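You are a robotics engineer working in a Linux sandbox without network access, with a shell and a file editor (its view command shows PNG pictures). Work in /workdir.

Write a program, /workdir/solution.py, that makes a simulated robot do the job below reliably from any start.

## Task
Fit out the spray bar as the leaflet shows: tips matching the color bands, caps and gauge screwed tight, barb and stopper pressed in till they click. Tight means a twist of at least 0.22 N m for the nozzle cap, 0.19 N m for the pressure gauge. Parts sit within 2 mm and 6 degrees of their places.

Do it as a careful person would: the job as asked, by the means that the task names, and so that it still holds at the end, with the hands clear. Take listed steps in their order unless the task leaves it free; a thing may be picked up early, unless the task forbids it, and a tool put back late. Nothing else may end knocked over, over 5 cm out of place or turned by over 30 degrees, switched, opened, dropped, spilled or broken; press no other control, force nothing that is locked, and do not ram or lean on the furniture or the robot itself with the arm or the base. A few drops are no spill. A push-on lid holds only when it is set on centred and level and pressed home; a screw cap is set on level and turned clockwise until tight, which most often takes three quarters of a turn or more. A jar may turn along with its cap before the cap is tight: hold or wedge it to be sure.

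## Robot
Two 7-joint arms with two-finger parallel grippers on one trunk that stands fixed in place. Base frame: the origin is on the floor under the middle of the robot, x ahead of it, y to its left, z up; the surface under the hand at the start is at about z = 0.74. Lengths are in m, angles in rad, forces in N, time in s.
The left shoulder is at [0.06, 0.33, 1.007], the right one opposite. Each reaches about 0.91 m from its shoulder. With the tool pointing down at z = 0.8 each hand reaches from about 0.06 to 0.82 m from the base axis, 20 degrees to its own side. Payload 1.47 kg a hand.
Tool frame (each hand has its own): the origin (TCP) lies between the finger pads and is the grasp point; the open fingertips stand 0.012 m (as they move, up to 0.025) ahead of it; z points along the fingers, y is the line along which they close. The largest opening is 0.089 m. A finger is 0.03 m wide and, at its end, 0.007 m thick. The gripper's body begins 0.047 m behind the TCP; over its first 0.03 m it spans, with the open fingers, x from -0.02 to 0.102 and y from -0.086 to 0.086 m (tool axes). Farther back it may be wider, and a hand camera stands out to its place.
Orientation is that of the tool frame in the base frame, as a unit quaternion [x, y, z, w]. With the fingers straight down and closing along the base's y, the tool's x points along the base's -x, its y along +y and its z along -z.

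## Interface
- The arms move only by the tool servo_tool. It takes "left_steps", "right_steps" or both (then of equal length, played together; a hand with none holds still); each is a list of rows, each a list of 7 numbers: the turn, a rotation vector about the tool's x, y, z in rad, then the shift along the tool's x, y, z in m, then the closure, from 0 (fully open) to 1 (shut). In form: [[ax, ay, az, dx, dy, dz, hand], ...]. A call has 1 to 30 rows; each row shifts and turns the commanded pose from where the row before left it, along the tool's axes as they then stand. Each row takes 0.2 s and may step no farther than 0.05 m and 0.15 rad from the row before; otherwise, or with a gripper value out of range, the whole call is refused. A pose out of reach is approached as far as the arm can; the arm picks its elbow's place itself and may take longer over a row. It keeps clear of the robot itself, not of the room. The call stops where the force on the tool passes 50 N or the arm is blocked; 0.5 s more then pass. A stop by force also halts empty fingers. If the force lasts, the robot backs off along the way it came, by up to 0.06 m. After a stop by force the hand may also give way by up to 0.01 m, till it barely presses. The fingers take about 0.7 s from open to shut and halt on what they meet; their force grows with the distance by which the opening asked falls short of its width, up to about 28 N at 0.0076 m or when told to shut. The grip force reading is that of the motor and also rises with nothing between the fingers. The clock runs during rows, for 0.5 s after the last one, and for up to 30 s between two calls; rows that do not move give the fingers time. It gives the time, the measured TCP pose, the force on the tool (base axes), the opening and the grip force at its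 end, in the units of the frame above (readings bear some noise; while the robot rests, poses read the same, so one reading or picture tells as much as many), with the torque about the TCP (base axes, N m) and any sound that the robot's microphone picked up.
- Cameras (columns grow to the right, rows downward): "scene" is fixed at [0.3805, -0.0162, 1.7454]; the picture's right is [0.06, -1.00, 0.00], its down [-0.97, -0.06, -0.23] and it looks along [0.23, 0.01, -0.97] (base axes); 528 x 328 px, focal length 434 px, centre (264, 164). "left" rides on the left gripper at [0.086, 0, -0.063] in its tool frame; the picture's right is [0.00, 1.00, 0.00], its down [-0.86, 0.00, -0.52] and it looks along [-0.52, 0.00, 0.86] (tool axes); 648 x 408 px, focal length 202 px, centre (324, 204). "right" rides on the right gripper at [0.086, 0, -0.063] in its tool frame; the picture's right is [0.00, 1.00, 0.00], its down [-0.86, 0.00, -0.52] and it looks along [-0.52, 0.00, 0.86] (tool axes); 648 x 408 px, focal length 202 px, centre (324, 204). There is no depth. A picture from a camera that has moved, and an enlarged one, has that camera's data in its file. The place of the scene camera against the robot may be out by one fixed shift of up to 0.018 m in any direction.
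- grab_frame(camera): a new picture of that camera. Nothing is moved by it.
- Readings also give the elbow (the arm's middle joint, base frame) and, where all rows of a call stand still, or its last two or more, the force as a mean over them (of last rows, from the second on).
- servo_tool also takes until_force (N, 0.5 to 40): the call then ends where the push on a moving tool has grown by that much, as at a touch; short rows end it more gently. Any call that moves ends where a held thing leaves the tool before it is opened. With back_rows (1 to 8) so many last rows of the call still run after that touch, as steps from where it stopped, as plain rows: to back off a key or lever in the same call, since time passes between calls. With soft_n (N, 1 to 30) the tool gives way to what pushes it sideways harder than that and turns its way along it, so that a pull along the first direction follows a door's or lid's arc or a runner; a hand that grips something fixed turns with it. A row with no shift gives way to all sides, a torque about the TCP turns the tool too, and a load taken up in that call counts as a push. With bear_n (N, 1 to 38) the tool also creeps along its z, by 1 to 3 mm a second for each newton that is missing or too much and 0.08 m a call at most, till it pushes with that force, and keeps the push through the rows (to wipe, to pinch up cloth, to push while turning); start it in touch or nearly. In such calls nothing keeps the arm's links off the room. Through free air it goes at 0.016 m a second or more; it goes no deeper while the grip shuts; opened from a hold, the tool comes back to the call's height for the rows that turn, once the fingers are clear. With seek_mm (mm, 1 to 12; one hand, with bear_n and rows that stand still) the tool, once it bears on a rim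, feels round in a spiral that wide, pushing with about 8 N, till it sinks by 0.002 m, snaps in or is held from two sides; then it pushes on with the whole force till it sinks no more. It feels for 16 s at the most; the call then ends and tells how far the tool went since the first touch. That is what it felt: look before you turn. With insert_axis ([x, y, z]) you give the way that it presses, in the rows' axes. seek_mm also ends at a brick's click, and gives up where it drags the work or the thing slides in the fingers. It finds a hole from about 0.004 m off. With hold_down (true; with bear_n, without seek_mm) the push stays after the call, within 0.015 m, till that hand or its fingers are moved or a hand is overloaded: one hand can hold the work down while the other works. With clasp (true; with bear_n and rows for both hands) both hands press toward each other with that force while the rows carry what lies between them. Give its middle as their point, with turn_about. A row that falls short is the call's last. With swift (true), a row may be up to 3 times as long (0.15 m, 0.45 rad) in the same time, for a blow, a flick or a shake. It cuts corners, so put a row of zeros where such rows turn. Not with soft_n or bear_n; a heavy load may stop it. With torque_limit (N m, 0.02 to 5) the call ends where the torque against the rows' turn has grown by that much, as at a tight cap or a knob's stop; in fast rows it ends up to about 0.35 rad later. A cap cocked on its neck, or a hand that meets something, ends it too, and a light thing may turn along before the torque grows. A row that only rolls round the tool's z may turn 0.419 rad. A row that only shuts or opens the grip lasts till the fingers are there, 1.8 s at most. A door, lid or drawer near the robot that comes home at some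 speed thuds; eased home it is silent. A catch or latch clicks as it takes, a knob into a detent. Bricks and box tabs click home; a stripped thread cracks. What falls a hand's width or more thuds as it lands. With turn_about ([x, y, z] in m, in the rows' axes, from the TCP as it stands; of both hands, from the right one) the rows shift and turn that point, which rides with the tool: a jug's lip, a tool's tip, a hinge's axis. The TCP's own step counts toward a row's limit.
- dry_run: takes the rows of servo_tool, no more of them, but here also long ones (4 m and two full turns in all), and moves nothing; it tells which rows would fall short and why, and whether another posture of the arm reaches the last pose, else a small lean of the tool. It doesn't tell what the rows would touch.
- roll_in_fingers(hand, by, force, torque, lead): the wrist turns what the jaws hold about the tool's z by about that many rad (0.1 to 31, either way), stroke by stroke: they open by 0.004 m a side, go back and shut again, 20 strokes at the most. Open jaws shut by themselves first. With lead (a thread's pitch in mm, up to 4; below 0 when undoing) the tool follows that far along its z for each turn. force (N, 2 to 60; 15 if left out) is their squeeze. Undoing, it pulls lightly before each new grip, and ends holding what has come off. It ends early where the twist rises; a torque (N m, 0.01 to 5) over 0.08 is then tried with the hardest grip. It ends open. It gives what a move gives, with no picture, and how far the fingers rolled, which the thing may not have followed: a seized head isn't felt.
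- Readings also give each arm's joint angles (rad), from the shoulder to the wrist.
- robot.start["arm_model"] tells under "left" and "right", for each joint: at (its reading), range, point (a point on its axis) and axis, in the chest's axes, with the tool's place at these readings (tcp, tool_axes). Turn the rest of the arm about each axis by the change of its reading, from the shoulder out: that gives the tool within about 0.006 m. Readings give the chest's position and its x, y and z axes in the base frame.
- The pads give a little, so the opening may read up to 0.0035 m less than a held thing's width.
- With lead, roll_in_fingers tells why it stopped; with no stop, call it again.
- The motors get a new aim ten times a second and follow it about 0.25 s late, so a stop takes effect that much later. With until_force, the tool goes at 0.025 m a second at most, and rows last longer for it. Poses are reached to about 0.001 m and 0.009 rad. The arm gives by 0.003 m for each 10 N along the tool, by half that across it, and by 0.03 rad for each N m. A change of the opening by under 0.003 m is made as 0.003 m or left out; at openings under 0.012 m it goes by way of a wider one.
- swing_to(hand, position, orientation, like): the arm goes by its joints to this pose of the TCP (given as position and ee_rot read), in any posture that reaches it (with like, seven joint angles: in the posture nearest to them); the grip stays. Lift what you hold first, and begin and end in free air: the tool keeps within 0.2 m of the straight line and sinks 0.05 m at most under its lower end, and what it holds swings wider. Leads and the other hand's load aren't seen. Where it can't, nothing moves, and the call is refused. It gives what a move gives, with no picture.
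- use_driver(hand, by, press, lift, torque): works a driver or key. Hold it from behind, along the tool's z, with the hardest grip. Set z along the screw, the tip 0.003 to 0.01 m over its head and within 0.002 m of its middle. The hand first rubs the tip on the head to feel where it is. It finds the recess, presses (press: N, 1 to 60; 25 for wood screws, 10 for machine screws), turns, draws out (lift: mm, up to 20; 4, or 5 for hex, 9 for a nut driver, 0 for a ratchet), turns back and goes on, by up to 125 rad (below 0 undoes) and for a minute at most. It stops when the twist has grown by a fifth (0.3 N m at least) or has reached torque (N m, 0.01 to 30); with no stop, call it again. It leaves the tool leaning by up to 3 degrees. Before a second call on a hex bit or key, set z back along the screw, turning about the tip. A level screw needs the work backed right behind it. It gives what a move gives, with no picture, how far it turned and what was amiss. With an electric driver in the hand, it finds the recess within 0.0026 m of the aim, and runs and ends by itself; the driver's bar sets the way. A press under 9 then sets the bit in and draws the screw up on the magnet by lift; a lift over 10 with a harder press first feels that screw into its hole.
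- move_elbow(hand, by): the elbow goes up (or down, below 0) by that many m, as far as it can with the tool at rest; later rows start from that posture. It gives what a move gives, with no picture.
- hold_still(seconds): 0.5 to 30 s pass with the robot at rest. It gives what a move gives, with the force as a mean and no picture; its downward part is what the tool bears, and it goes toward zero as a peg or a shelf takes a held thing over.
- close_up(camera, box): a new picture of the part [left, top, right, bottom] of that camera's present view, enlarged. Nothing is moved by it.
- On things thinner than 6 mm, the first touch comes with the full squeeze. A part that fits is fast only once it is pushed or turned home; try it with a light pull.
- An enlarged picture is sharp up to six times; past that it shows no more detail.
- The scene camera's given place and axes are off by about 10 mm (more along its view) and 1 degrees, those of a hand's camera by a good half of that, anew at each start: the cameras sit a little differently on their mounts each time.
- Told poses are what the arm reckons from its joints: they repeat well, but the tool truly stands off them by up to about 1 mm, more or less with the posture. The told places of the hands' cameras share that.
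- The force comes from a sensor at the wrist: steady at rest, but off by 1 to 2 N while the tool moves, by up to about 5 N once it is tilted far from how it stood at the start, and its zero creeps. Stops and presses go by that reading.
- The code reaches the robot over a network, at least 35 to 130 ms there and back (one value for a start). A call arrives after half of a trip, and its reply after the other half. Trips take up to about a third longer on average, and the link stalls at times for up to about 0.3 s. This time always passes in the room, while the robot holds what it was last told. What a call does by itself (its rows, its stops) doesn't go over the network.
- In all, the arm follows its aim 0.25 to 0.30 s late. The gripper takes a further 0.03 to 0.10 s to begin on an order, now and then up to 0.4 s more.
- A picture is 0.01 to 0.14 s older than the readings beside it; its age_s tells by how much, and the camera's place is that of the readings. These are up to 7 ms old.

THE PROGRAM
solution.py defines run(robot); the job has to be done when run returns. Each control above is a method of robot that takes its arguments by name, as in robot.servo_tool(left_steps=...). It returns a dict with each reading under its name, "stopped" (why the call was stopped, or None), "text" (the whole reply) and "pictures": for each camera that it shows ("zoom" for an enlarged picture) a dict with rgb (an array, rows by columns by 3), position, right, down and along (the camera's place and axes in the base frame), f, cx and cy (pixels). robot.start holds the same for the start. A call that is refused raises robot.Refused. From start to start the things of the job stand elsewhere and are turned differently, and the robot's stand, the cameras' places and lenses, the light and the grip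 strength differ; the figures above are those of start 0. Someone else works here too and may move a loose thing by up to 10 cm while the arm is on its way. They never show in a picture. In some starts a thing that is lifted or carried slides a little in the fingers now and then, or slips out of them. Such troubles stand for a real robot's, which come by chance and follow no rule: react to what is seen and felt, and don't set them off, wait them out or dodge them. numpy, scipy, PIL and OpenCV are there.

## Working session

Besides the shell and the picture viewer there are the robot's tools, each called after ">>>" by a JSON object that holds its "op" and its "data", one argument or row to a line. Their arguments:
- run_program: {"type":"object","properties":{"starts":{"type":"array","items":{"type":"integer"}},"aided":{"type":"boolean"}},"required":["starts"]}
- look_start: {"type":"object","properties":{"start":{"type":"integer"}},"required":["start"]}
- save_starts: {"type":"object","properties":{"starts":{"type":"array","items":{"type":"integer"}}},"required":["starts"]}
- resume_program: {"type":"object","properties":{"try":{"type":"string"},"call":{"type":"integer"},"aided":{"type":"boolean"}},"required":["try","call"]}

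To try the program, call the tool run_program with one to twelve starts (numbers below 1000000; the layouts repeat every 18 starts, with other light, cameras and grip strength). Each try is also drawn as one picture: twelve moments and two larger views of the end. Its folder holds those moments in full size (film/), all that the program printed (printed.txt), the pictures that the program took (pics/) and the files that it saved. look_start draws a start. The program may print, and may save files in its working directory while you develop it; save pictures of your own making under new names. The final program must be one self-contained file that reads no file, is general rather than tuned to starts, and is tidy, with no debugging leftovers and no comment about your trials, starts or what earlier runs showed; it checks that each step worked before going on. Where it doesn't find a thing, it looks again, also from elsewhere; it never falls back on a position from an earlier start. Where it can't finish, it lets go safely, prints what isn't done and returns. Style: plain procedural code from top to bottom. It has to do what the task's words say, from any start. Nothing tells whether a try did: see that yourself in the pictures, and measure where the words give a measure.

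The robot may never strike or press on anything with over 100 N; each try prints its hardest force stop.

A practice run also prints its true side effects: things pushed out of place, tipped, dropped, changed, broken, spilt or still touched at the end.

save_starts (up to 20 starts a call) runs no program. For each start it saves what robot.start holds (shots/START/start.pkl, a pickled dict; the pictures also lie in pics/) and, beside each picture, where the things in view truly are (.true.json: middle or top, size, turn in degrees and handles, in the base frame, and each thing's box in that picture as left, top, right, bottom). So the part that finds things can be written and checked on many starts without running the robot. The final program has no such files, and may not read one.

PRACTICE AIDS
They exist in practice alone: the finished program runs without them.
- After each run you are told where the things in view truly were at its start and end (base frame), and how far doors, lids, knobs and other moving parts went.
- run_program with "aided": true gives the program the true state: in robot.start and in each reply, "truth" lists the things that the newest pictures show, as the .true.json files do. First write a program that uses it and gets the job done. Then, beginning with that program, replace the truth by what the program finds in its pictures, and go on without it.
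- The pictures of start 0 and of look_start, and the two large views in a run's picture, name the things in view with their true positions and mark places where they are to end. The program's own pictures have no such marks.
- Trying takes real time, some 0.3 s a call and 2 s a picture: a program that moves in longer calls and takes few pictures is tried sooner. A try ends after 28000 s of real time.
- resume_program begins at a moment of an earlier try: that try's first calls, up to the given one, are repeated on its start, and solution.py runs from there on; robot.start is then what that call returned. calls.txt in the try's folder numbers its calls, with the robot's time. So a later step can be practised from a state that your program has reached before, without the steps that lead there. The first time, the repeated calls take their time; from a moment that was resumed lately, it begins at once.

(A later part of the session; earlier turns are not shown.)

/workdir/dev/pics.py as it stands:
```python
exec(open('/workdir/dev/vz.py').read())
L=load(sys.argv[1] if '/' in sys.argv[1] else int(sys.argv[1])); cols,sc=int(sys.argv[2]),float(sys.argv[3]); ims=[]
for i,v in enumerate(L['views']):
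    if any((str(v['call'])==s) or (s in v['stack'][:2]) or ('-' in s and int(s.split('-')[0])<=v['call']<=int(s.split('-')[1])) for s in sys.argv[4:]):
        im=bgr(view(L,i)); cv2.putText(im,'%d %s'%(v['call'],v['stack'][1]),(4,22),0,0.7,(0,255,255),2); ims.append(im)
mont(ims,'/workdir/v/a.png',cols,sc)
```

>>> {"op": "run_program", "data": {
  "starts": [64,65,66,67,68,69,70,71,72,73,74,75]
}}

```text
start 64: the program ran to its end; ended at 2359 s after 1563 calls; force stops 2, the hardest at 52 N; side effects: none; picture: runs/031_start64/film.png
truly, at the start (base frame, m): tip strainer middle [0.551, 0.333, 0.753], turned 106.0 degrees; tip gasket middle [0.598, 0.255, 0.748], turned -88.0 degrees; green spray tip middle [0.771, -0.232, 0.75], turned -117.0 degrees; tip strainer middle [0.609, 0.003, 0.753], turned 103.0 degrees; tip gasket middle [0.59, 0.22, 0.757], turned -90.0 degrees; yellow spray tip middle [0.454, 0.009, 0.75], turned -177.0 degrees; tip strainer middle [0.654, 0.266, 0.753], turned 97.0 degrees; tip gasket middle [0.59, 0.17, 0.757], turned -90.0 degrees; blue spray tip middle [0.483, 0.05, 0.75], turned -93.0 degrees; tip strainer middle [0.367, 0.176, 0.753], turned -9.0 degrees; tip gasket middle [0.59, 0.12, 0.757], turned -90.0 degrees; red spray tip middle [0.601, -0.345, 0.75], turned 144.0 degrees; nozzle cap middle [0.653, -0.096, 0.749], turned 166.0 degrees; nozzle cap middle [0.429, -0.312, 0.749], turned -1.0 degrees; nozzle cap middle [0.392, -0.215, 0.749], turned -109.0 degrees; nozzle cap middle [0.604, -0.203, 0.749], turned -68.0 degrees
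truly, at the end (base frame, m): tip strainer middle [0.7, 0.04, 0.8], turned 11.0 degrees; tip gasket middle [0.7, -0.036, 0.815], turned -62.0 degrees; green spray tip middle [0.7, 0.04, 0.827], turned -90.0 degrees; tip strainer middle [0.7, -0.185, 0.8], turned 83.0 degrees; tip gasket middle [0.701, 0.04, 0.815], turned -114.0 degrees; yellow spray tip middle [0.7, -0.035, 0.827], turned -143.0 degrees; tip strainer middle [0.7, -0.035, 0.799], turned 70.0 degrees; tip gasket middle [0.7, -0.11, 0.815], turned -48.0 degrees; blue spray tip middle [0.7, -0.11, 0.827], turned -86.0 degrees; tip strainer middle [0.7, -0.11, 0.799], turned -53.0 degrees; tip gasket middle [0.7, -0.185, 0.815], turned -120.0 degrees; red spray tip middle [0.7, -0.185, 0.827], turned 104.0 degrees; nozzle cap middle [0.7, 0.04, 0.816], turned -165.0 degrees; nozzle cap middle [0.7, -0.11, 0.816], turned 24.0 degrees; nozzle cap middle [0.7, -0.035, 0.816], turned -95.0 degrees; nozzle cap middle [0.7, -0.185, 0.816], turned -108.0 degrees
 234 179 the right arm stopped on its way: stopped in row 1 (right hand): the held
 401 285 the strainer is not where it was seen [0.6, 0.0, 0.8]
 660 465 the right arm stopped on its way: stopped in row 6 (right hand): the held
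 736 515 the gasket is not where it was seen [0.6, 0.2, 0.8]
1660 1182 the left arm does not reach its pose [0.7, 0.1, 0.8]
1720 1203 the left arm stopped on its way: stopped in row 4 (left hand): the force
All parts are fitted.

start 65: the program ran to its end; ended at 1594 s after 1066 calls; force stops 0; side effects: none; picture: runs/031_start65/film.png
truly, at the start (base frame, m): tip strainer middle [0.795, 0.074, 0.753], turned 107.0 degrees; tip gasket middle [0.59, 0.32, 0.757], turned -90.0 degrees; green spray tip middle [0.64, 0.248, 0.75], turned 41.0 degrees; tip strainer middle [0.367, 0.166, 0.753], turned 13.0 degrees; tip gasket middle [0.586, 0.293, 0.748], turned -82.0 degrees; yellow spray tip middle [0.361, 0.075, 0.75], turned 153.0 degrees; tip strainer middle [0.401, 0.292, 0.753], turned -95.0 degrees; tip gasket middle [0.598, 0.236, 0.748], turned -97.0 degrees; blue spray tip middle [0.495, -0.032, 0.75], turned -100.0 degrees; tip strainer middle [0.646, 0.185, 0.753], turned -36.0 degrees; tip gasket middle [0.59, 0.17, 0.757], turned -90.0 degrees; red spray tip middle [0.621, -0.021, 0.75], turned -172.0 degrees; nozzle cap middle [0.574, -0.115, 0.749], turned 80.0 degrees; nozzle cap middle [0.628, -0.226, 0.749], turned -103.0 degrees; nozzle cap middle [0.616, -0.365, 0.749], turned 129.0 degrees; nozzle cap middle [0.613, -0.285, 0.749], turned -100.0 degrees
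truly, at the end (base frame, m): tip gasket middle [0.7, 0.09, 0.815], turned -52.0 degrees; green spray tip middle [0.7, 0.09, 0.827], turned 32.0 degrees; tip strainer middle [0.7, -0.06, 0.799], turned -36.0 degrees; tip gasket middle [0.7, 0.015, 0.815], turned 167.0 degrees; yellow spray tip middle [0.7, 0.015, 0.827], turned 42.0 degrees; tip strainer middle [0.7, 0.09, 0.8], turned -121.0 degrees; tip gasket middle [0.7, -0.06, 0.815], turned -135.0 degrees; blue spray tip middle [0.7, -0.06, 0.827], turned -68.0 degrees; tip strainer middle [0.7, 0.015, 0.8], turned -50.0 degrees; tip gasket middle [0.7, -0.135, 0.815], turned -113.0 degrees; red spray tip middle [0.7, -0.135, 0.827], turned 173.0 degrees; nozzle cap middle [0.7, 0.09, 0.816], turned -128.0 degrees; nozzle cap middle [0.7, 0.015, 0.816], turned -83.0 degrees; nozzle cap middle [0.7, -0.135, 0.816], turned 105.0 degrees; nozzle cap middle [0.7, -0.06, 0.816], turned -42.0 degrees; hose barb middle [0.7, 0.235, 0.817], turned -158.0 degrees
 726 531 the left arm stopped on its way: stopped in row 19 (left hand): the held 
All parts are fitted.

start 66: the program ran to its end; ended at 1710 s after 1159 calls; force stops 0; side effects: none; picture: runs/031_start66/film.png
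truly, at the start (base frame, m): tip strainer middle [0.768, 0.416, 0.753], turned -150.0 degrees; tip gasket middle [0.69, 0.32, 0.757], turned -89.0 degrees; green spray tip middle [0.606, 0.069, 0.75], turned -104.0 degrees; tip strainer middle [0.763, 0.288, 0.753], turned -106.0 degrees; tip gasket middle [0.69, 0.27, 0.757], turned -90.0 degrees; yellow spray tip middle [0.779, 0.062, 0.75], turned 36.0 degrees; tip strainer middle [0.672, 0.06, 0.753], turned -120.0 degrees; tip gasket middle [0.69, 0.22, 0.757], turned -90.0 degrees; blue spray tip middle [0.445, -0.189, 0.75], turned 155.0 degrees; tip strainer middle [0.737, 0.369, 0.753], turned -34.0 degrees; tip gasket middle [0.69, 0.17, 0.757], turned -90.0 degrees; red spray tip middle [0.618, -0.067, 0.75], turned 141.0 degrees; nozzle cap middle [0.713, -0.219, 0.749], turned -31.0 degrees; nozzle cap middle [0.446, 0.164, 0.749], turned 85.0 degrees; nozzle cap middle [0.49, -0.069, 0.749], turned -76.0 degrees; nozzle cap middle [0.702, -0.049, 0.749], turned 153.0 degrees
truly, at the end (base frame, m): tip strainer middle [0.8, 0.09, 0.8], turned 179.0 degrees; tip gasket middle [0.8, 0.09, 0.815], turned -108.0 degrees; green spray tip middle [0.8, 0.09, 0.827], turned -95.0 degrees; tip strainer middle [0.8, -0.06, 0.8], turned -129.0 degrees; tip gasket middle [0.8, 0.015, 0.815], turned -100.0 degrees; tip strainer middle [0.8, -0.135, 0.8], turned -141.0 degrees; tip gasket middle [0.8, -0.06, 0.815], turned -107.0 degrees; blue spray tip middle [0.8, -0.06, 0.827], turned 173.0 degrees; tip strainer middle [0.8, 0.015, 0.799], turned -53.0 degrees; tip gasket middle [0.8, -0.135, 0.815], turned -129.0 degrees; red spray tip middle [0.8, -0.135, 0.827], turned 118.0 degrees; nozzle cap middle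 [0.8, -0.135, 0.816], turned -52.0 degrees; nozzle cap middle [0.8, 0.09, 0.816], turned -11.0 degrees; nozzle cap middle [0.8, -0.06, 0.816], turned -87.0 degrees; nozzle cap middle [0.8, 0.015, 0.816], turned 161.0 degrees; hose barb middle [0.54, 0.15, 0.752], turned -176.0 degrees
 747 536 the cap is not where it was seen [0.5, 0.2, 0.8]
1041 734 the right arm stopped on its way: stopped in row 9 (right hand): the held
1414 961 the gauge does not go into its port [0.8, 0.1, 0.9]
1459 992 the gauge has slipped out [0.8, 0.2, 0.9]
No gauge was found within reach.
Not fitted: gauge, barb, stopper

start 67: the program ran to its end; ended at 1610 s after 1152 calls; force stops 0; side effects: none; picture: runs/031_start67/film.png
truly, at the start (base frame, m): tip strainer middle [0.51, 0.1, 0.753], turned 54.0 degrees; tip gasket middle [0.689, 0.207, 0.753], turned -86.0 degrees; green spray tip middle [0.524, -0.115, 0.75], turned -122.0 degrees; tip strainer middle [0.63, 0.02, 0.753], turned -141.0 degrees; tip gasket middle [0.69, 0.17, 0.757], turned -90.0 degrees; yellow spray tip middle [0.74, 0.128, 0.75], turned 48.0 degrees; tip strainer middle [0.729, -0.075, 0.753], turned 151.0 degrees; tip gasket middle [0.69, 0.12, 0.757], turned -90.0 degrees; blue spray tip middle [0.562, 0.016, 0.75], turned 85.0 degrees; tip strainer middle [0.556, 0.096, 0.753], turned 13.0 degrees; tip gasket middle [0.69, 0.07, 0.757], turned -90.0 degrees; red spray tip middle [0.419, 0.165, 0.75], turned -114.0 degrees; nozzle cap middle [0.698, -0.012, 0.749], turned -77.0 degrees; nozzle cap middle [0.549, -0.317, 0.749], turned 45.0 degrees; nozzle cap middle [0.639, -0.194, 0.749], turned 168.0 degrees; nozzle cap middle [0.505, -0.199, 0.749], turned 149.0 degrees
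truly, at the end (base frame, m): tip strainer middle [0.8, -0.01, 0.799], turned 28.0 degrees; tip gasket middle [0.8, -0.235, 0.815], turned -165.0 degrees; green spray tip middle [0.8, -0.01, 0.827], turned -103.0 degrees; tip strainer middle [0.8, -0.16, 0.8], turned -153.0 degrees; tip gasket middle [0.801, -0.01, 0.815], turned -110.0 degrees; yellow spray tip middle [0.8, -0.085, 0.827], turned 35.0 degrees; tip strainer middle [0.8, -0.235, 0.8], turned 139.0 degrees; tip gasket middle [0.8, -0.085, 0.815], turned -111.0 degrees; blue spray tip middle [0.8, -0.16, 0.827], turned 64.0 degrees; tip strainer middle [0.8, -0.085, 0.8], turned -15.0 degrees; tip gasket middle [0.8, -0.16, 0.815], turned -110.0 degrees; red spray tip middle [0.8, -0.235, 0.827], turned -156.0 degrees; nozzle cap middle [0.8, -0.01, 0.816], turned -89.0 degrees; nozzle cap middle [0.8, -0.235, 0.816], turned 136.0 degrees; nozzle cap middle [0.8, -0.085, 0.816], turned 179.0 degrees; nozzle cap middle [0.8, -0.16, 0.816], turned -132.0 degrees
 888 667 the cap is not where it was seen [0.5, -0.4, 0.8]
1114 834 the right arm does not reach its pose [0.7, 0.1, 0.9]
All parts are fitted.

start 68: the program ran to its end; ended at 1463 s after 999 calls; force stops 0; side effects: none; picture: runs/031_start68/film.png
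truly, at the start (base frame, m): tip strainer middle [0.636, 0.093, 0.753], turned -50.0 degrees; tip gasket middle [0.632, 0.337, 0.748], turned -85.0 degrees; green spray tip middle [0.632, -0.152, 0.75], turned 104.0 degrees; tip strainer middle [0.6, 0.037, 0.753], turned 7.0 degrees; tip gasket middle [0.64, 0.27, 0.757], turned -90.0 degrees; yellow spray tip middle [0.476, -0.002, 0.75], turned -14.0 degrees; tip strainer middle [0.711, 0.227, 0.753], turned -160.0 degrees; tip gasket middle [0.64, 0.22, 0.757], turned -90.0 degrees; blue spray tip middle [0.555, -0.355, 0.75], turned -87.0 degrees; tip strainer middle [0.487, 0.143, 0.753], turned -19.0 degrees; tip gasket middle [0.64, 0.17, 0.757], turned -90.0 degrees; red spray tip middle [0.417, -0.118, 0.75], turned -36.0 degrees; nozzle cap middle [0.579, 0.091, 0.749], turned 51.0 degrees; nozzle cap middle [0.716, -0.214, 0.749], turned -31.0 degrees; nozzle cap middle [0.649, -0.298, 0.749], turned -118.0 degrees; nozzle cap middle [0.71, 0.005, 0.749], turned -140.0 degrees
truly, at the end (base frame, m): tip strainer middle [0.75, -0.06, 0.8], turned -67.0 degrees; tip gasket middle [0.75, 0.015, 0.815], turned 146.0 degrees; green spray tip middle [0.75, 0.09, 0.827], turned 112.0 degrees; tip strainer middle [0.75, -0.135, 0.799], turned -3.0 degrees; tip gasket middle [0.75, 0.09, 0.815], turned -99.0 degrees; yellow spray tip middle [0.75, 0.015, 0.827], turned 34.0 degrees; tip strainer middle [0.75, 0.09, 0.8], turned 172.0 degrees; blue spray tip middle [0.75, -0.06, 0.827], turned -137.0 degrees; tip strainer middle [0.75, 0.015, 0.8], turned -32.0 degrees; tip gasket middle [0.751, -0.135, 0.815], turned -108.0 degrees; red spray tip middle [0.75, -0.135, 0.827], turned 63.0 degrees; nozzle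 cap middle [0.75, 0.09, 0.816], turned 50.0 degrees; nozzle cap middle [0.75, -0.06, 0.816], turned -27.0 degrees; nozzle cap middle [0.75, -0.135, 0.816], turned -100.0 degrees; nozzle cap middle [0.75, 0.015, 0.816], turned -160.0 degrees; hose barb middle [0.75, 0.235, 0.817], turned -178.0 degrees
All parts are fitted.

start 69: the program ran to its end; ended at 1553 s after 1083 calls; force stops 0; side effects: none; picture: runs/031_start69/film.png
truly, at the start (base frame, m): tip strainer middle [0.715, 0.205, 0.753], turned -153.0 degrees; tip gasket middle [0.59, 0.12, 0.757], turned -90.0 degrees; green spray tip middle [0.35, -0.053, 0.75], turned 31.0 degrees; tip strainer middle [0.607, -0.201, 0.753], turned 31.0 degrees; tip gasket middle [0.588, 0.053, 0.748], turned -91.0 degrees; yellow spray tip middle [0.513, -0.301, 0.75], turned -15.0 degrees; tip strainer middle [0.463, -0.17, 0.753], turned -76.0 degrees; tip gasket middle [0.59, 0.02, 0.757], turned -90.0 degrees; blue spray tip middle [0.668, -0.396, 0.75], turned 165.0 degrees; tip strainer middle [0.549, -0.074, 0.753], turned -33.0 degrees; tip gasket middle [0.59, -0.03, 0.757], turned -90.0 degrees; red spray tip middle [0.452, -0.025, 0.75], turned 79.0 degrees; nozzle cap middle [0.408, 0.188, 0.749], turned 31.0 degrees; nozzle cap middle [0.618, -0.26, 0.749], turned 56.0 degrees; nozzle cap middle [0.407, -0.347, 0.749], turned 48.0 degrees; nozzle cap middle [0.604, -0.091, 0.749], turned -167.0 degrees
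truly, at the end (base frame, m): tip strainer middle [0.7, -0.11, 0.8], turned -172.0 degrees; tip gasket middle [0.7, -0.11, 0.815], turned -112.0 degrees; green spray tip middle [0.7, -0.11, 0.827], turned -111.0 degrees; tip strainer middle [0.7, -0.335, 0.8], turned -17.0 degrees; tip gasket middle [0.701, -0.335, 0.815], turned 178.0 degrees; yellow spray tip middle [0.7, -0.185, 0.827], turned 84.0 degrees; tip strainer middle [0.7, -0.26, 0.8], turned 16.0 degrees; tip gasket middle [0.7, -0.185, 0.815], turned -110.0 degrees; blue spray tip middle [0.7, -0.26, 0.827], turned -178.0 degrees; tip strainer middle [0.7, -0.185, 0.799], turned -31.0 degrees; tip gasket middle [0.7, -0.26, 0.815], turned -115.0 degrees; red spray tip middle [0.7, -0.335, 0.827], turned -33.0 degrees; nozzle cap middle [0.7, -0.11, 0.816], turned -8.0 degrees; nozzle cap middle [0.7, -0.26, 0.816], turned 95.0 degrees; nozzle cap middle [0.7, -0.335, 0.816], turned -113.0 degrees; nozzle cap middle [0.7, -0.185, 0.816], turned 178.0 degrees
All parts are fitted.

start 70: the program ran to its end; ended at 1540 s after 1039 calls; force stops 0; side effects: none; picture: runs/031_start70/film.png
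truly, at the start (base frame, m): tip strainer middle [0.525, 0.132, 0.753], turned -14.0 degrees; tip gasket middle [0.64, 0.22, 0.757], turned -90.0 degrees; green spray tip middle [0.623, -0.326, 0.75], turned -102.0 degrees; tip strainer middle [0.685, 0.309, 0.753], turned 158.0 degrees; tip gasket middle [0.64, 0.17, 0.757], turned -90.0 degrees; yellow spray tip middle [0.77, 0.18, 0.75], turned 150.0 degrees; tip strainer middle [0.436, 0.134, 0.753], turned 77.0 degrees; tip gasket middle [0.64, 0.12, 0.757], turned -90.0 degrees; blue spray tip middle [0.676, -0.127, 0.75], turned 174.0 degrees; tip strainer middle [0.715, -0.055, 0.753], turned 5.0 degrees; tip gasket middle [0.64, 0.07, 0.757], turned -90.0 degrees; red spray tip middle [0.697, 0.063, 0.75], turned -134.0 degrees; nozzle cap middle [0.633, -0.04, 0.749], turned -170.0 degrees; nozzle cap middle [0.607, -0.112, 0.749], turned -162.0 degrees; nozzle cap middle [0.504, -0.173, 0.749], turned -135.0 degrees; nozzle cap middle [0.57, -0.179, 0.749], turned -67.0 degrees
truly, at the end (base frame, m): tip strainer middle [0.75, -0.16, 0.8], turned -37.0 degrees; tip gasket middle [0.751, -0.01, 0.815], turned -108.0 degrees; green spray tip middle [0.75, -0.01, 0.827], turned -122.0 degrees; tip strainer middle [0.75, -0.01, 0.8], turned 123.0 degrees; tip gasket middle [0.75, -0.085, 0.815], turned -102.0 degrees; yellow spray tip middle [0.75, -0.085, 0.827], turned 76.0 degrees; tip strainer middle [0.75, -0.085, 0.8], turned 38.0 degrees; tip gasket middle [0.75, -0.159, 0.815], turned -121.0 degrees; blue spray tip middle [0.749, -0.16, 0.827], turned 160.0 degrees; tip gasket middle [0.75, -0.235, 0.815], turned -111.0 degrees; red spray tip middle [0.75, -0.235, 0.827], turned -136.0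 degrees; nozzle cap middle [0.75, -0.01, 0.816], turned 180.0 degrees; nozzle cap middle [0.75, -0.085, 0.816], turned -164.0 degrees; nozzle cap middle [0.75, -0.16, 0.816], turned -57.0 degrees; nozzle cap middle [0.75, -0.235, 0.816], turned -17.0 degrees; hose barb middle [0.75, 0.135, 0.817], turned 151.0 degrees
All parts are fitted.

start 71: the program ran to its end; ended at 1442 s after 1007 calls; force stops 0; side effects: none; picture: runs/031_start71/film.png
truly, at the start (base frame, m): tip strainer middle [0.557, -0.009, 0.753], turned -10.0 degrees; tip gasket middle [0.59, 0.32, 0.757], turned -90.0 degrees; green spray tip middle [0.547, -0.054, 0.75], turned 44.0 degrees; tip strainer middle [0.505, -0.052, 0.753], turned 80.0 degrees; tip gasket middle [0.59, 0.27, 0.757], turned -90.0 degrees; yellow spray tip middle [0.57, -0.108, 0.75], turned -5.0 degrees; tip strainer middle [0.524, 0.407, 0.753], turned 84.0 degrees; tip gasket middle [0.59, 0.22, 0.757], turned -90.0 degrees; blue spray tip middle [0.452, 0.082, 0.75], turned 88.0 degrees; tip strainer middle [0.467, 0.378, 0.753], turned -153.0 degrees; tip gasket middle [0.59, 0.17, 0.757], turned -90.0 degrees; red spray tip middle [0.397, -0.014, 0.75], turned -142.0 degrees; nozzle cap middle [0.751, 0.23, 0.749], turned -100.0 degrees; nozzle cap middle [0.671, 0.364, 0.749], turned -16.0 degrees; nozzle cap middle [0.635, 0.08, 0.749], turned -99.0 degrees; nozzle cap middle [0.493, -0.111, 0.749], turned -6.0 degrees
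truly, at the end (base frame, m): tip strainer middle [0.7, -0.06, 0.8], turned -29.0 degrees; tip gasket middle [0.7, 0.091, 0.815], turned -57.0 degrees; green spray tip middle [0.7, 0.09, 0.827], turned 84.0 degrees; tip strainer middle [0.7, -0.135, 0.8], turned 132.0 degrees; tip gasket middle [0.701, 0.015, 0.815], turned -112.0 degrees; yellow spray tip middle [0.7, 0.015, 0.827], turned 43.0 degrees; tip strainer middle [0.7, 0.09, 0.8], turned 148.0 degrees; tip gasket middle [0.7, -0.059, 0.815], turned -122.0 degrees; blue spray tip middle [0.7, -0.06, 0.827], turned 29.0 degrees; tip strainer middle [0.7, 0.015, 0.8], turned 179.0 degrees; tip gasket middle [0.7, -0.135, 0.815], turned -111.0 degrees; red spray tip middle [0.7, -0.135, 0.827], turned -54.0 degrees; nozzle cap middle [0.7, 0.015, 0.816], turned -121.0 degrees; nozzle cap middle [0.7, 0.09, 0.816], turned -38.0 degrees; nozzle cap middle [0.7, -0.06, 0.816], turned -109.0 degrees; nozzle cap middle [0.7, -0.135, 0.816], turned 4.0 degrees
 597 449 the blue tip is not where it was seen [0.4, 0.0, 0.8]
All parts are fitted.

start 72: the program ran to its end; ended at 1605 s after 1102 calls; force stops 0; side effects: none; picture: runs/031_start72/film.png
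truly, at the start (base frame, m): tip strainer middle [0.646, 0.282, 0.753], turned 162.0 degrees; tip gasket middle [0.59, 0.32, 0.757], turned -90.0 degrees; green spray tip middle [0.619, 0.116, 0.75], turned -31.0 degrees; tip strainer middle [0.475, 0.124, 0.753], turned 178.0 degrees; tip gasket middle [0.59, 0.27, 0.757], turned -90.0 degrees; yellow spray tip middle [0.655, -0.155, 0.75], turned -9.0 degrees; tip strainer middle [0.589, -0.012, 0.753], turned 110.0 degrees; tip gasket middle [0.59, 0.22, 0.757], turned -90.0 degrees; blue spray tip middle [0.609, -0.277, 0.75], turned -86.0 degrees; tip strainer middle [0.393, 0.159, 0.753], turned 21.0 degrees; tip gasket middle [0.59, 0.17, 0.757], turned -90.0 degrees; red spray tip middle [0.551, 0.058, 0.75], turned 166.0 degrees; nozzle cap middle [0.575, -0.066, 0.749], turned -137.0 degrees; nozzle cap middle [0.66, 0.033, 0.749], turned -124.0 degrees; nozzle cap middle [0.74, -0.181, 0.749], turned -105.0 degrees; nozzle cap middle [0.414, -0.31, 0.749], turned 156.0 degrees
truly, at the end (base frame, m): tip strainer middle [0.7, 0.09, 0.8], turned 149.0 degrees; tip gasket middle [0.7, 0.09, 0.815], turned -56.0 degrees; green spray tip middle [0.7, 0.09, 0.827], turned 36.0 degrees; tip strainer middle [0.7, -0.06, 0.8], turned 147.0 degrees; tip gasket middle [0.701, 0.015, 0.815], turned -113.0 degrees; yellow spray tip middle [0.7, 0.015, 0.827], turned 12.0 degrees; tip strainer middle [0.7, -0.135, 0.8], turned 100.0 degrees; tip gasket middle [0.7, -0.06, 0.815], turned -124.0 degrees; blue spray tip middle [0.7, -0.06, 0.827], turned -117.0 degrees; tip strainer middle [0.7, 0.015, 0.8], turned 0.0 degrees; tip gasket middle [0.7, -0.135, 0.815], turned -112.0 degrees; red spray tip middle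 [0.7, -0.135, 0.827], turned 144.0 degrees; nozzle cap middle [0.7, 0.015, 0.816], turned -136.0 degrees; nozzle cap middle [0.7, 0.09, 0.816], turned -96.0 degrees; nozzle cap middle [0.7, -0.135, 0.816], turned -86.0 degrees; nozzle cap middle [0.7, -0.06, 0.816], turned -175.0 degrees
 501 377 the jaws did not shut on the green tip [0.6, 0.1, 0.8]
All parts are fitted.

start 73: the program ran to its end; ended at 1583 s after 1011 calls; force stops 0; side effects: none; picture: runs/031_start73/film.png
truly, at the start (base frame, m): tip strainer middle [0.46, 0.206, 0.753], turned -135.0 degrees; tip gasket middle [0.59, 0.27, 0.757], turned -90.0 degrees; green spray tip middle [0.668, -0.299, 0.75], turned 133.0 degrees; tip strainer middle [0.455, 0.393, 0.753], turned -94.0 degrees; tip gasket middle [0.59, 0.22, 0.757], turned -90.0 degrees; yellow spray tip middle [0.596, -0.002, 0.75], turned -78.0 degrees; tip strainer middle [0.443, 0.025, 0.753], turned -95.0 degrees; tip gasket middle [0.587, 0.145, 0.748], turned -94.0 degrees; blue spray tip middle [0.485, 0.022, 0.75], turned 100.0 degrees; tip strainer middle [0.603, -0.179, 0.753], turned 138.0 degrees; tip gasket middle [0.59, 0.12, 0.757], turned -90.0 degrees; red spray tip middle [0.627, -0.284, 0.75], turned -70.0 degrees; nozzle cap middle [0.735, -0.22, 0.749], turned -162.0 degrees; nozzle cap middle [0.67, 0.281, 0.749], turned 33.0 degrees; nozzle cap middle [0.38, -0.194, 0.749], turned -102.0 degrees; nozzle cap middle [0.47, -0.055, 0.749], turned -165.0 degrees
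truly, at the end (base frame, m): tip strainer middle [0.7, -0.035, 0.8], turned -161.0 degrees; tip gasket middle [0.7, 0.04, 0.815], turned -118.0 degrees; green spray tip middle [0.7, 0.04, 0.827], turned 120.0 degrees; tip strainer middle [0.7, 0.04, 0.8], turned -7.0 degrees; tip gasket middle [0.7, -0.035, 0.815], turned -124.0 degrees; yellow spray tip middle [0.7, -0.035, 0.827], turned -89.0 degrees; tip strainer middle [0.7, -0.11, 0.799], turned -66.0 degrees; tip gasket middle [0.7, -0.11, 0.815], turned -154.0 degrees; blue spray tip middle [0.7, -0.11, 0.827], turned 128.0 degrees; tip strainer middle [0.7, -0.185, 0.8], turned 176.0 degrees; tip gasket middle [0.7, -0.185, 0.815], turned -117.0 degrees; red spray tip middle [0.7, -0.185, 0.827], turned -31.0 degrees; nozzle cap middle [0.7, -0.185, 0.816], turned 27.0 degrees; nozzle cap middle [0.7, 0.04, 0.816], turned 12.0 degrees; nozzle cap middle [0.7, -0.11, 0.816], turned -77.0 degrees; nozzle cap middle [0.7, -0.035, 0.816], turned -114.0 degrees
  95 57 the right arm does not reach its pose [0.4, 0.4, 0.9]
All parts are fitted.

start 74: the program ran to its end; ended at 1791 s after 1251 calls; force stops 0; side effects: none; picture: runs/031_start74/film.png
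truly, at the start (base frame, m): tip strainer middle [0.428, -0.003, 0.753], turned -140.0 degrees; tip gasket middle [0.64, 0.22, 0.757], turned -90.0 degrees; green spray tip middle [0.595, -0.093, 0.75], turned 56.0 degrees; tip strainer middle [0.603, 0.133, 0.753], turned -91.0 degrees; tip gasket middle [0.64, 0.17, 0.757], turned -90.0 degrees; yellow spray tip middle [0.609, 0.343, 0.75], turned 11.0 degrees; tip strainer middle [0.498, 0.175, 0.753], turned -131.0 degrees; tip gasket middle [0.64, 0.12, 0.757], turned -90.0 degrees; blue spray tip middle [0.607, -0.015, 0.75], turned -178.0 degrees; tip strainer middle [0.769, 0.184, 0.753], turned 23.0 degrees; tip gasket middle [0.64, 0.07, 0.757], turned -90.0 degrees; red spray tip middle [0.646, -0.075, 0.75], turned 79.0 degrees; nozzle cap middle [0.519, -0.2, 0.749], turned -18.0 degrees; nozzle cap middle [0.689, -0.276, 0.749], turned -79.0 degrees; nozzle cap middle [0.617, -0.227, 0.749], turned -43.0 degrees; nozzle cap middle [0.48, -0.388, 0.749], turned 149.0 degrees
truly, at the end (base frame, m): tip strainer middle [0.75, -0.16, 0.8], turned 113.0 degrees; tip gasket middle [0.75, -0.01, 0.815], turned -109.0 degrees; green spray tip middle [0.75, -0.01, 0.827], turned 56.0 degrees; tip strainer middle [0.75, -0.085, 0.8], turned -112.0 degrees; tip gasket middle [0.75, -0.085, 0.815], turned -102.0 degrees; yellow spray tip middle [0.75, -0.085, 0.827], turned -22.0 degrees; tip strainer middle [0.75, -0.01, 0.8], turned -164.0 degrees; tip gasket middle [0.75, -0.16, 0.815], turned -123.0 degrees; blue spray tip middle [0.75, -0.16, 0.827], turned 158.0 degrees; tip strainer middle [0.75, -0.235, 0.8], turned 113.0 degrees; tip gasket middle [0.75, -0.235, 0.815], turned -120.0 degrees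; red spray tip middle [0.75, -0.235, 0.827], turned 67.0 degrees; nozzle cap middle [0.75, -0.01, 0.816], turned 34.0 degrees; nozzle cap middle [0.75, -0.16, 0.816], turned -76.0 degrees; nozzle cap middle [0.75, -0.085, 0.816], turned -3.0 degrees; nozzle cap middle [0.75, -0.235, 0.816], turned 55.0 degrees
 101 70 the left arm stopped on its way: stopped in row 20 (left hand): the held t
 781 594 the left arm stopped on its way: stopped in row 12 (left hand): the held 
1580 1106 the right arm stopped on its way: stopped in row 24 (right hand): the he
All parts are fitted.

start 75: the program ran to its end; ended at 1938 s after 1161 calls; force stops 0; side effects: none; picture: runs/031_start75/film.png
truly, at the start (base frame, m): tip strainer middle [0.44, 0.059, 0.753], turned 179.0 degrees; tip gasket middle [0.59, 0.12, 0.757], turned -90.0 degrees; green spray tip middle [0.635, -0.416, 0.75], turned -43.0 degrees; tip strainer middle [0.58, -0.141, 0.753], turned 83.0 degrees; tip gasket middle [0.595, 0.087, 0.748], turned -89.0 degrees; yellow spray tip middle [0.37, -0.054, 0.75], turned 148.0 degrees; tip strainer middle [0.649, -0.216, 0.753], turned 147.0 degrees; tip gasket middle [0.59, 0.02, 0.757], turned -90.0 degrees; blue spray tip middle [0.662, -0.124, 0.75], turned 64.0 degrees; tip strainer middle [0.437, -0.361, 0.753], turned -60.0 degrees; tip gasket middle [0.591, -0.043, 0.753], turned -102.0 degrees; red spray tip middle [0.449, -0.178, 0.75], turned 133.0 degrees; nozzle cap middle [0.732, 0.137, 0.749], turned 24.0 degrees; nozzle cap middle [0.657, -0.363, 0.749], turned -63.0 degrees; nozzle cap middle [0.678, -0.519, 0.749], turned -93.0 degrees; nozzle cap middle [0.519, -0.175, 0.749], turned -166.0 degrees
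truly, at the end (base frame, m): tip strainer middle [0.7, -0.11, 0.799], turned 98.0 degrees; tip gasket middle [0.699, -0.11, 0.815], turned -109.0 degrees; green spray tip middle [0.7, -0.11, 0.827], turned -15.0 degrees; tip strainer middle [0.7, -0.185, 0.8], turned 127.0 degrees; tip gasket middle [0.699, -0.185, 0.815], turned -150.0 degrees; yellow spray tip middle [0.7, -0.185, 0.827], turned -132.0 degrees; tip strainer middle [0.7, -0.26, 0.8], turned 157.0 degrees; tip gasket middle [0.701, -0.26, 0.815], turned -112.0 degrees; blue spray tip middle [0.7, -0.26, 0.827], turned 59.0 degrees; tip strainer middle [0.7, -0.335, 0.8], turned -73.0 degrees; red spray tip middle [0.7, -0.335, 0.827], turned 102.0 degrees; nozzle cap middle [0.7, -0.11, 0.816], turned 10.0 degrees; nozzle cap middle [0.7, -0.26, 0.816], turned -53.0 degrees; nozzle cap middle [0.55, -0.129, 0.749], turned -50.0 degrees; nozzle cap middle [0.7, -0.185, 0.816], turned -98.0 degrees; hose barb middle [0.497, -0.308, 0.752], turned -136.0 degrees
 911 697 the right arm stopped on its way: stopped in row 16 (right hand): the hel
1097 789 the cap does not go into its port [0.7, -0.3, 0.9]
1243 852 the cap does not go into its port [0.7, -0.3, 0.9]
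1378 910 the cap does not go into its port [0.7, -0.3, 0.9]
1505 968 the cap does not go into its port [0.7, -0.3, 0.9]
1656 1029 the cap does not go into its port [0.7, -0.3, 0.9]
1780 1089 the cap does not go into its port [0.7, -0.3, 0.9]
1917 1148 the cap does not go into its port [0.7, -0.3, 0.9]
Not fitted: cap, gauge, barb, stopper
```

```bash
cd /workdir; awk '$2>=685 && $2<=860' runs/031_start75/notes.txt | cut -c1-190 | head -70
```

```text
 898 689 hover cap [-0.1, -0.3, 0.0] 0.86
 903 691 down False [-0.4, -0.2, -1.1] [-0.7, 0.2, -0.1]
 905 694 shut 32.9 28.1 [0.0, 0.4, -0.1]
 911 697 TROUBLE the right arm stopped on its way: stopped in row 16 (right hand): the held thing left the tool; the commanded pose is now the measured one [0.7, -0.3, 0.9]
 916 704 sits cap [1.1, 2.5, 0.0] 0.2
 971 744 close [('cap', 0.61)]
 971 744 PLAN cap [608.4, -334.6] 0  right 1.52 [-50.0, 30.0, 0.0, 30.0] 1.5 0.0 0.76
 977 749 hover cap [-1.2, 1.4, 0.0] 0.38
 983 752 down False [0.0, 0.4, 0.2] [-0.2, 0.5, 0.2]
 984 754 shut 32.9 28.0 [-0.3, 0.5, 0.1]
 990 760 held cap [3.1, 0.0] 0.81 slid [2.7, -0.1, -2.3] -0.12 0.83 32.9
 990 761 port red tip [0.3, 0.4] 0.69
 995 764 feed [0.0, 0.0] True -15.8 17.59 [0.7, 0.1] [-0.2, 0.7, 0.2]
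 997 765 bear 10.0 {} 1.9 [-0.1, 0.1, -15.1] [-5.3, 0.3, 9.8] 32.9  
 998 766 bear 2.0 {'soft_n': 3.0} 1.8 [-0.9, 0.0, -15.2] [-0.2, 0.1, 2.6] 32.9  
 998 766 sought -0.6 2.39 [-0.8, -0.1]
1016 767 bear 10.0 {'seek_mm': 4} 17.2 [-1.2, -1.1, 0.2] [8.5, 2.7, 4.7] 32.9  
1017 768 bear 2.0 {'soft_n': 3.0} 1.7 [-1.0, -0.6, 0.1] [4.1, 1.5, 1.4] 32.9  
1017 768 sought -0.72 2.49 [-1.6, -0.6]
1021 771 feed [3.0, 0.0] True -0.87 2.69 [1.0, -0.9] [-1.0, 0.7, 0.5]
1023 772 bear 10.0 {} 2.0 [-0.8, -0.4, -0.4] [-8.2, 1.8, 9.1] 32.9  
1024 773 bear 2.0 {'soft_n': 3.0} 1.7 [-1.9, -0.5, -0.5] [0.6, 0.3, 2.5] 32.9  
1024 773 sought -0.48 2.29 [0.1, -1.0]
1041 774 bear 10.0 {'seek_mm': 4} 17.0 [-0.3, -0.5, 0.0] [-0.2, 1.9, 7.9] 32.9  
1043 775 bear 2.0 {'soft_n': 3.0} 1.8 [-1.1, -0.2, 0.1] [1.2, 2.6, 2.0] 32.9  
1043 775 sought -0.6 2.39 [-0.8, -1.1]
1048 778 feed [-1.5, 2.6] True -0.9 2.69 [-0.8, 1.2] [0.5, -0.9, 1.0]
1050 779 bear 10.0 {} 2.0 [0.9, -1.0, 0.0] [-2.6, -1.6, 9.4] 32.9  
1052 780 bear 2.0 {'soft_n': 3.0} 1.7 [0.5, -1.0, 0.0] [2.2, -1.7, 2.0] 32.9  
1052 780 sought -0.9 2.69 [-0.9, 1.1]
1069 781 bear 10.0 {'seek_mm': 4} 17.2 [0.4, -2.0, -0.3] [1.8, 1.0, 4.9] 32.9  
1070 782 bear 2.0 {'soft_n': 3.0} 1.8 [-0.2, -2.2, -0.2] [2.3, 1.9, 2.3] 32.9  
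1070 782 sought -0.7 2.49 [-1.1, -0.8]
1074 785 feed [-1.5, -2.6] True -0.49 2.29 [-0.8, -1.0] [0.5, 0.9, 0.8]
1076 786 bear 10.0 {} 1.9 [1.7, 1.0, -0.1] [-3.8, 0.7, 9.8] 32.9  
1078 787 bear 2.0 {'soft_n': 3.0} 1.8 [0.9, 0.9, 0.3] [1.2, 0.4, 2.9] 32.9  
1078 787 sought -0.8 2.59 [-0.6, -1.2]
1095 788 bear 10.0 {'seek_mm': 4} 17.3 [2.5, 0.5, 0.0] [-2.2, 3.7, 5.8] 32.9  
1097 789 bear 2.0 {'soft_n': 3.0} 1.8 [1.2, -0.4, 0.1] [0.3, 2.8, 1.2] 32.9  
1097 789 sought -0.81 2.69 [-0.3, -1.6]
1097 789 TROUBLE the cap does not go into its port [0.7, -0.3, 0.9]
1108 795 set [-0.6, 1.6, -0.2] [-0.2, 0.3, 0.9]
1116 803 close [('cap', 0.45)]
1116 803 PLAN cap [549.3, -130.3] 0  right 1.59 [80.0, 30.0, 0.0, 30.0] 1.5 0.0 0.76
1122 808 hover cap [1.1, -0.6, 0.0] 0.55
1128 811 down False [0.0, -0.1, -0.4] [0.0, 0.0, 0.0]
1130 813 shut 32.9 28.1 [0.0, -0.1, 0.0]
1137 819 held cap [2.6, 0.0] 0.76 slid [2.1, -0.1, -2.3] -0.18 0.8 32.9
1137 820 port red tip [-0.2, -0.7] 0.47
1141 823 feed [0.0, 0.0] True -13.81 14.98 [0.2, 1.0] [-0.9, 0.5, 1.4]
1143 824 bear 10.0 {} 1.9 [0.1, 0.9, -0.3] [-5.8, 2.2, 10.4] 32.9  
1145 825 bear 2.0 {'soft_n': 3.0} 1.8 [-0.6, 1.1, -0.3] [1.4, 0.5, 2.9] 32.9  
1145 825 sought -13.52 14.68 [-0.3, 1.1]
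1152 826 bear 10.0 {'seek_mm': 4} 6.5 [1.1, -6.1, -9.6] [0.0, 0.1, 0.6] 32.9  stopped in row 7 (right hand): it sank and bears again, or is held from two sides; the com
1153 827 bear 2.0 {'soft_n': 3.0} 1.8 [1.3, -6.1, -9.6] [0.3, 0.2, 3.3] 32.9  
1153 827 sought -3.91 5.08 [0.9, -5.1]
1164 828 bear 10.0 {'seek_mm': 4} 10.4 [-2.8, 5.3, -3.4] [1.1, 0.4, 1.9] 32.9  stopped in row 7 (right hand): it sank and bears again, or is held from two sides; the com
1166 829 bear 2.0 {'soft_n': 3.0} 1.8 [-2.8, 5.3, -3.4] [0.7, 0.2, 1.0] 32.9  
1166 829 sought -0.6 1.68 [-1.1, 0.3]
1174 830 bear 10.0 {'seek_mm': 4} 8.1 [2.4, 0.9, 0.2] [-0.3, 0.0, 0.6] 32.9  stopped in row 7 (right hand): it sank and bears again, or is held from two sides; the com
1175 831 bear 2.0 {'soft_n': 3.0} 1.7 [2.7, 0.5, 0.2] [-3.0, -0.2, 2.7] 32.9  
1175 831 sought -0.75 1.88 [1.2, 0.7]
1178 834 feed [3.0, 0.0] True -0.88 2.08 [1.6, 0.5] [-3.2, -0.3, 1.3]
1180 835 bear 10.0 {} 2.0 [-0.8, 0.3, -0.1] [-10.4, 0.2, 10.3] 32.9  
1182 836 bear 2.0 {'soft_n': 3.0} 1.7 [-2.0, 0.1, -0.2] [0.0, -0.6, 3.2] 32.9  
1182 836 sought -0.74 1.88 [0.9, 0.2]
1188 837 bear 10.0 {'seek_mm': 4} 6.2 [-3.1, 0.3, -0.1] [1.8, 0.0, 1.4] 32.9  stopped in row 7 (right hand): it sank and bears again, or is held from two sides; the com
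1190 838 bear 2.0 {'soft_n': 3.0} 1.8 [-3.2, 0.3, -0.1] [3.1, 0.0, 1.0] 32.9  
1190 838 sought -0.74 1.78 [-1.5, 0.5]
1194 841 feed [-1.5, 2.6] True -0.62 1.78 [-1.2, 1.1] [2.8, -1.4, 0.8]
```

```bash
cd /workdir; awk '$2>=900' runs/031_start66/notes.txt | cut -c1-190 | head -70
```

```text
1299 905 pull [13.0, 25.0, 31.0, 30.1, 27.0, 23.0, 26.0, 36.1]
1300 906 turn 376.97 -3.5 11.6 [-1.4, -0.7, 4.0] 0.29 True 
1302 908 PLAN gauge [703.4, -147.9] 0  left 0.78 [-40.0, 35.0, -10.0, 35.0] 16.5 0.0 1.0
1323 917 hover gauge [1.2, 0.2, 0.0] 0.8
1330 921 down False [0.4, 0.5, -0.4] [0.4, -0.1, -1.2]
1332 923 shut 49.2 28.2 [0.2, -0.4, -1.2]
1341 929 held gauge [-0.4, 0.9] 0.27 slid [2.4, -1.5, 0.8] 0.62 0.29 49.6
1341 930 port gauge port [1.4, 0.7] 0.68
1348 936 feed [0.0, 0.0] True -6.7 23.21 [1.9, 0.3] [0.2, -0.2, -1.3]
1350 937 bear 10.0 {} 2.0 [1.0, 0.5, 0.0] [-4.7, 0.5, 9.2] 49.2  
1352 938 bear 2.0 {'soft_n': 3.0} 1.8 [0.3, 0.0, 0.1] [0.7, -0.8, 1.8] 49.2  
1352 938 sought -6.81 23.31 [1.3, 0.3]
1359 939 bear 10.0 {'seek_mm': 4} 7.4 [1.7, -8.4, 0.0] [2.8, -1.8, 4.9] 49.2  
1361 940 bear 2.0 {'soft_n': 3.0} 1.8 [0.3, -7.5, 0.0] [1.4, -1.1, 1.4] 49.2  
1361 940 sought -6.81 23.31 [1.7, -7.3]
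1364 943 feed [3.0, 0.0] True -6.9 23.41 [3.3, 0.5] [0.2, -0.3, -1.0]
1366 944 bear 10.0 {} 2.0 [1.3, 0.2, 0.0] [-3.7, 1.0, 9.5] 49.2  
1368 945 bear 2.0 {'soft_n': 3.0} 1.9 [1.3, 0.2, 0.0] [1.7, -0.5, 1.4] 49.2  
1368 945 sought -6.9 23.41 [4.7, 0.1]
1377 946 bear 10.0 {'seek_mm': 4} 9.4 [-2.9, -11.3, -0.1] [2.7, -1.4, 4.0] 49.2  
1379 947 bear 2.0 {'soft_n': 3.0} 1.8 [-4.0, -9.9, 0.0] [1.4, -0.9, 1.3] 49.2  
1379 947 sought -6.91 23.41 [0.8, -10.0]
1383 950 feed [-1.5, 2.6] True -6.9 23.41 [-1.4, 3.5] [0.3, -0.2, -0.5]
1385 951 bear 10.0 {} 2.0 [0.9, 0.6, 0.0] [-2.7, 0.6, 8.6] 49.2  
1386 952 bear 2.0 {'soft_n': 3.0} 1.9 [1.0, 0.6, 0.0] [1.8, -0.5, 1.5] 49.2  
1386 952 sought -6.9 23.41 [0.1, 3.4]
1395 953 bear 10.0 {'seek_mm': 4} 8.2 [2.9, 13.2, -0.8] [0.3, 2.1, 5.4] 49.2  
1396 954 bear 2.0 {'soft_n': 3.0} 1.8 [2.3, 13.0, -0.5] [0.6, 2.0, 2.2] 49.2  
1396 954 sought -6.4 22.91 [2.2, 16.5]
1400 957 feed [-1.5, -2.6] True -6.7 23.21 [-1.9, -4.3] [0.5, -0.1, -0.4]
1402 958 bear 10.0 {} 2.0 [0.7, -1.1, 0.0] [-2.9, 0.7, 9.1] 49.2  
1404 959 bear 2.0 {'soft_n': 3.0} 1.9 [0.2, -1.0, 0.1] [1.8, -0.3, 1.7] 49.2  
1404 959 sought -6.81 23.31 [-1.6, -4.7]
1412 960 bear 10.0 {'seek_mm': 4} 8.4 [-0.3, -12.7, -0.3] [2.7, 0.0, 4.0] 49.2  
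1414 961 bear 2.0 {'soft_n': 3.0} 1.8 [-1.6, -12.1, -0.1] [1.5, -0.8, 1.4] 49.2  
1414 961 sought -6.7 23.21 [-3.2, -16.6]
1414 961 TROUBLE the gauge does not go into its port [0.8, 0.1, 0.9]
1423 967 held gauge [-0.4, -0.4] 0.41 slid [5.5, -0.3, -5.9] -7.96 0.61 49.2
1427 969 set [6.4, -4.2, -1.1] [0.4, 0.0, -1.1]
1437 977 close []
1437 977 PLAN gauge [516.5, 7.7] 50  left 0.18 [-38.8, -20.0, -10.0, 30.0] 16.5 0.0 1.0
1442 982 hover gauge [1.3, 0.4, 0.0] 0.36
1448 984 down False [0.2, -1.1, 0.3] [0.0, 0.2, -0.6]
1451 986 shut 50.7 27.6 [-0.7, 0.8, 2.0]
1459 992 held gauge [-0.1, -2.0] 0.13 slid [-1.6, -2.3, 3.0] 2.18 0.06 45.2
1459 992 TROUBLE the gauge has slipped out [0.8, 0.2, 0.9]
1464 999 sits gauge [1.1, -0.2, 0.1] 0.01
1515 1035 close [('barb', 0.75)]
1515 1035 TROUBLE none gauge None
1573 1072 close []
1584 1079 close [('barb', 0.71)]
1584 1079 TROUBLE none gauge None
1639 1116 close [('barb', 0.75)]
1639 1116 TROUBLE none gauge None
1703 1154 close [('barb', 0.7)]
1703 1154 TROUBLE none gauge None
```

```bash
cd /workdir; python3 dev/pics.py runs/031_start75 3 0.66 689 744 749 760 803 808; cp v/a.png v/b.png; python3 dev/pics.py runs/031_start66 3 0.66 917 929 930 967 974-977 982 992 1069-1072
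```

```text
(no output)
```

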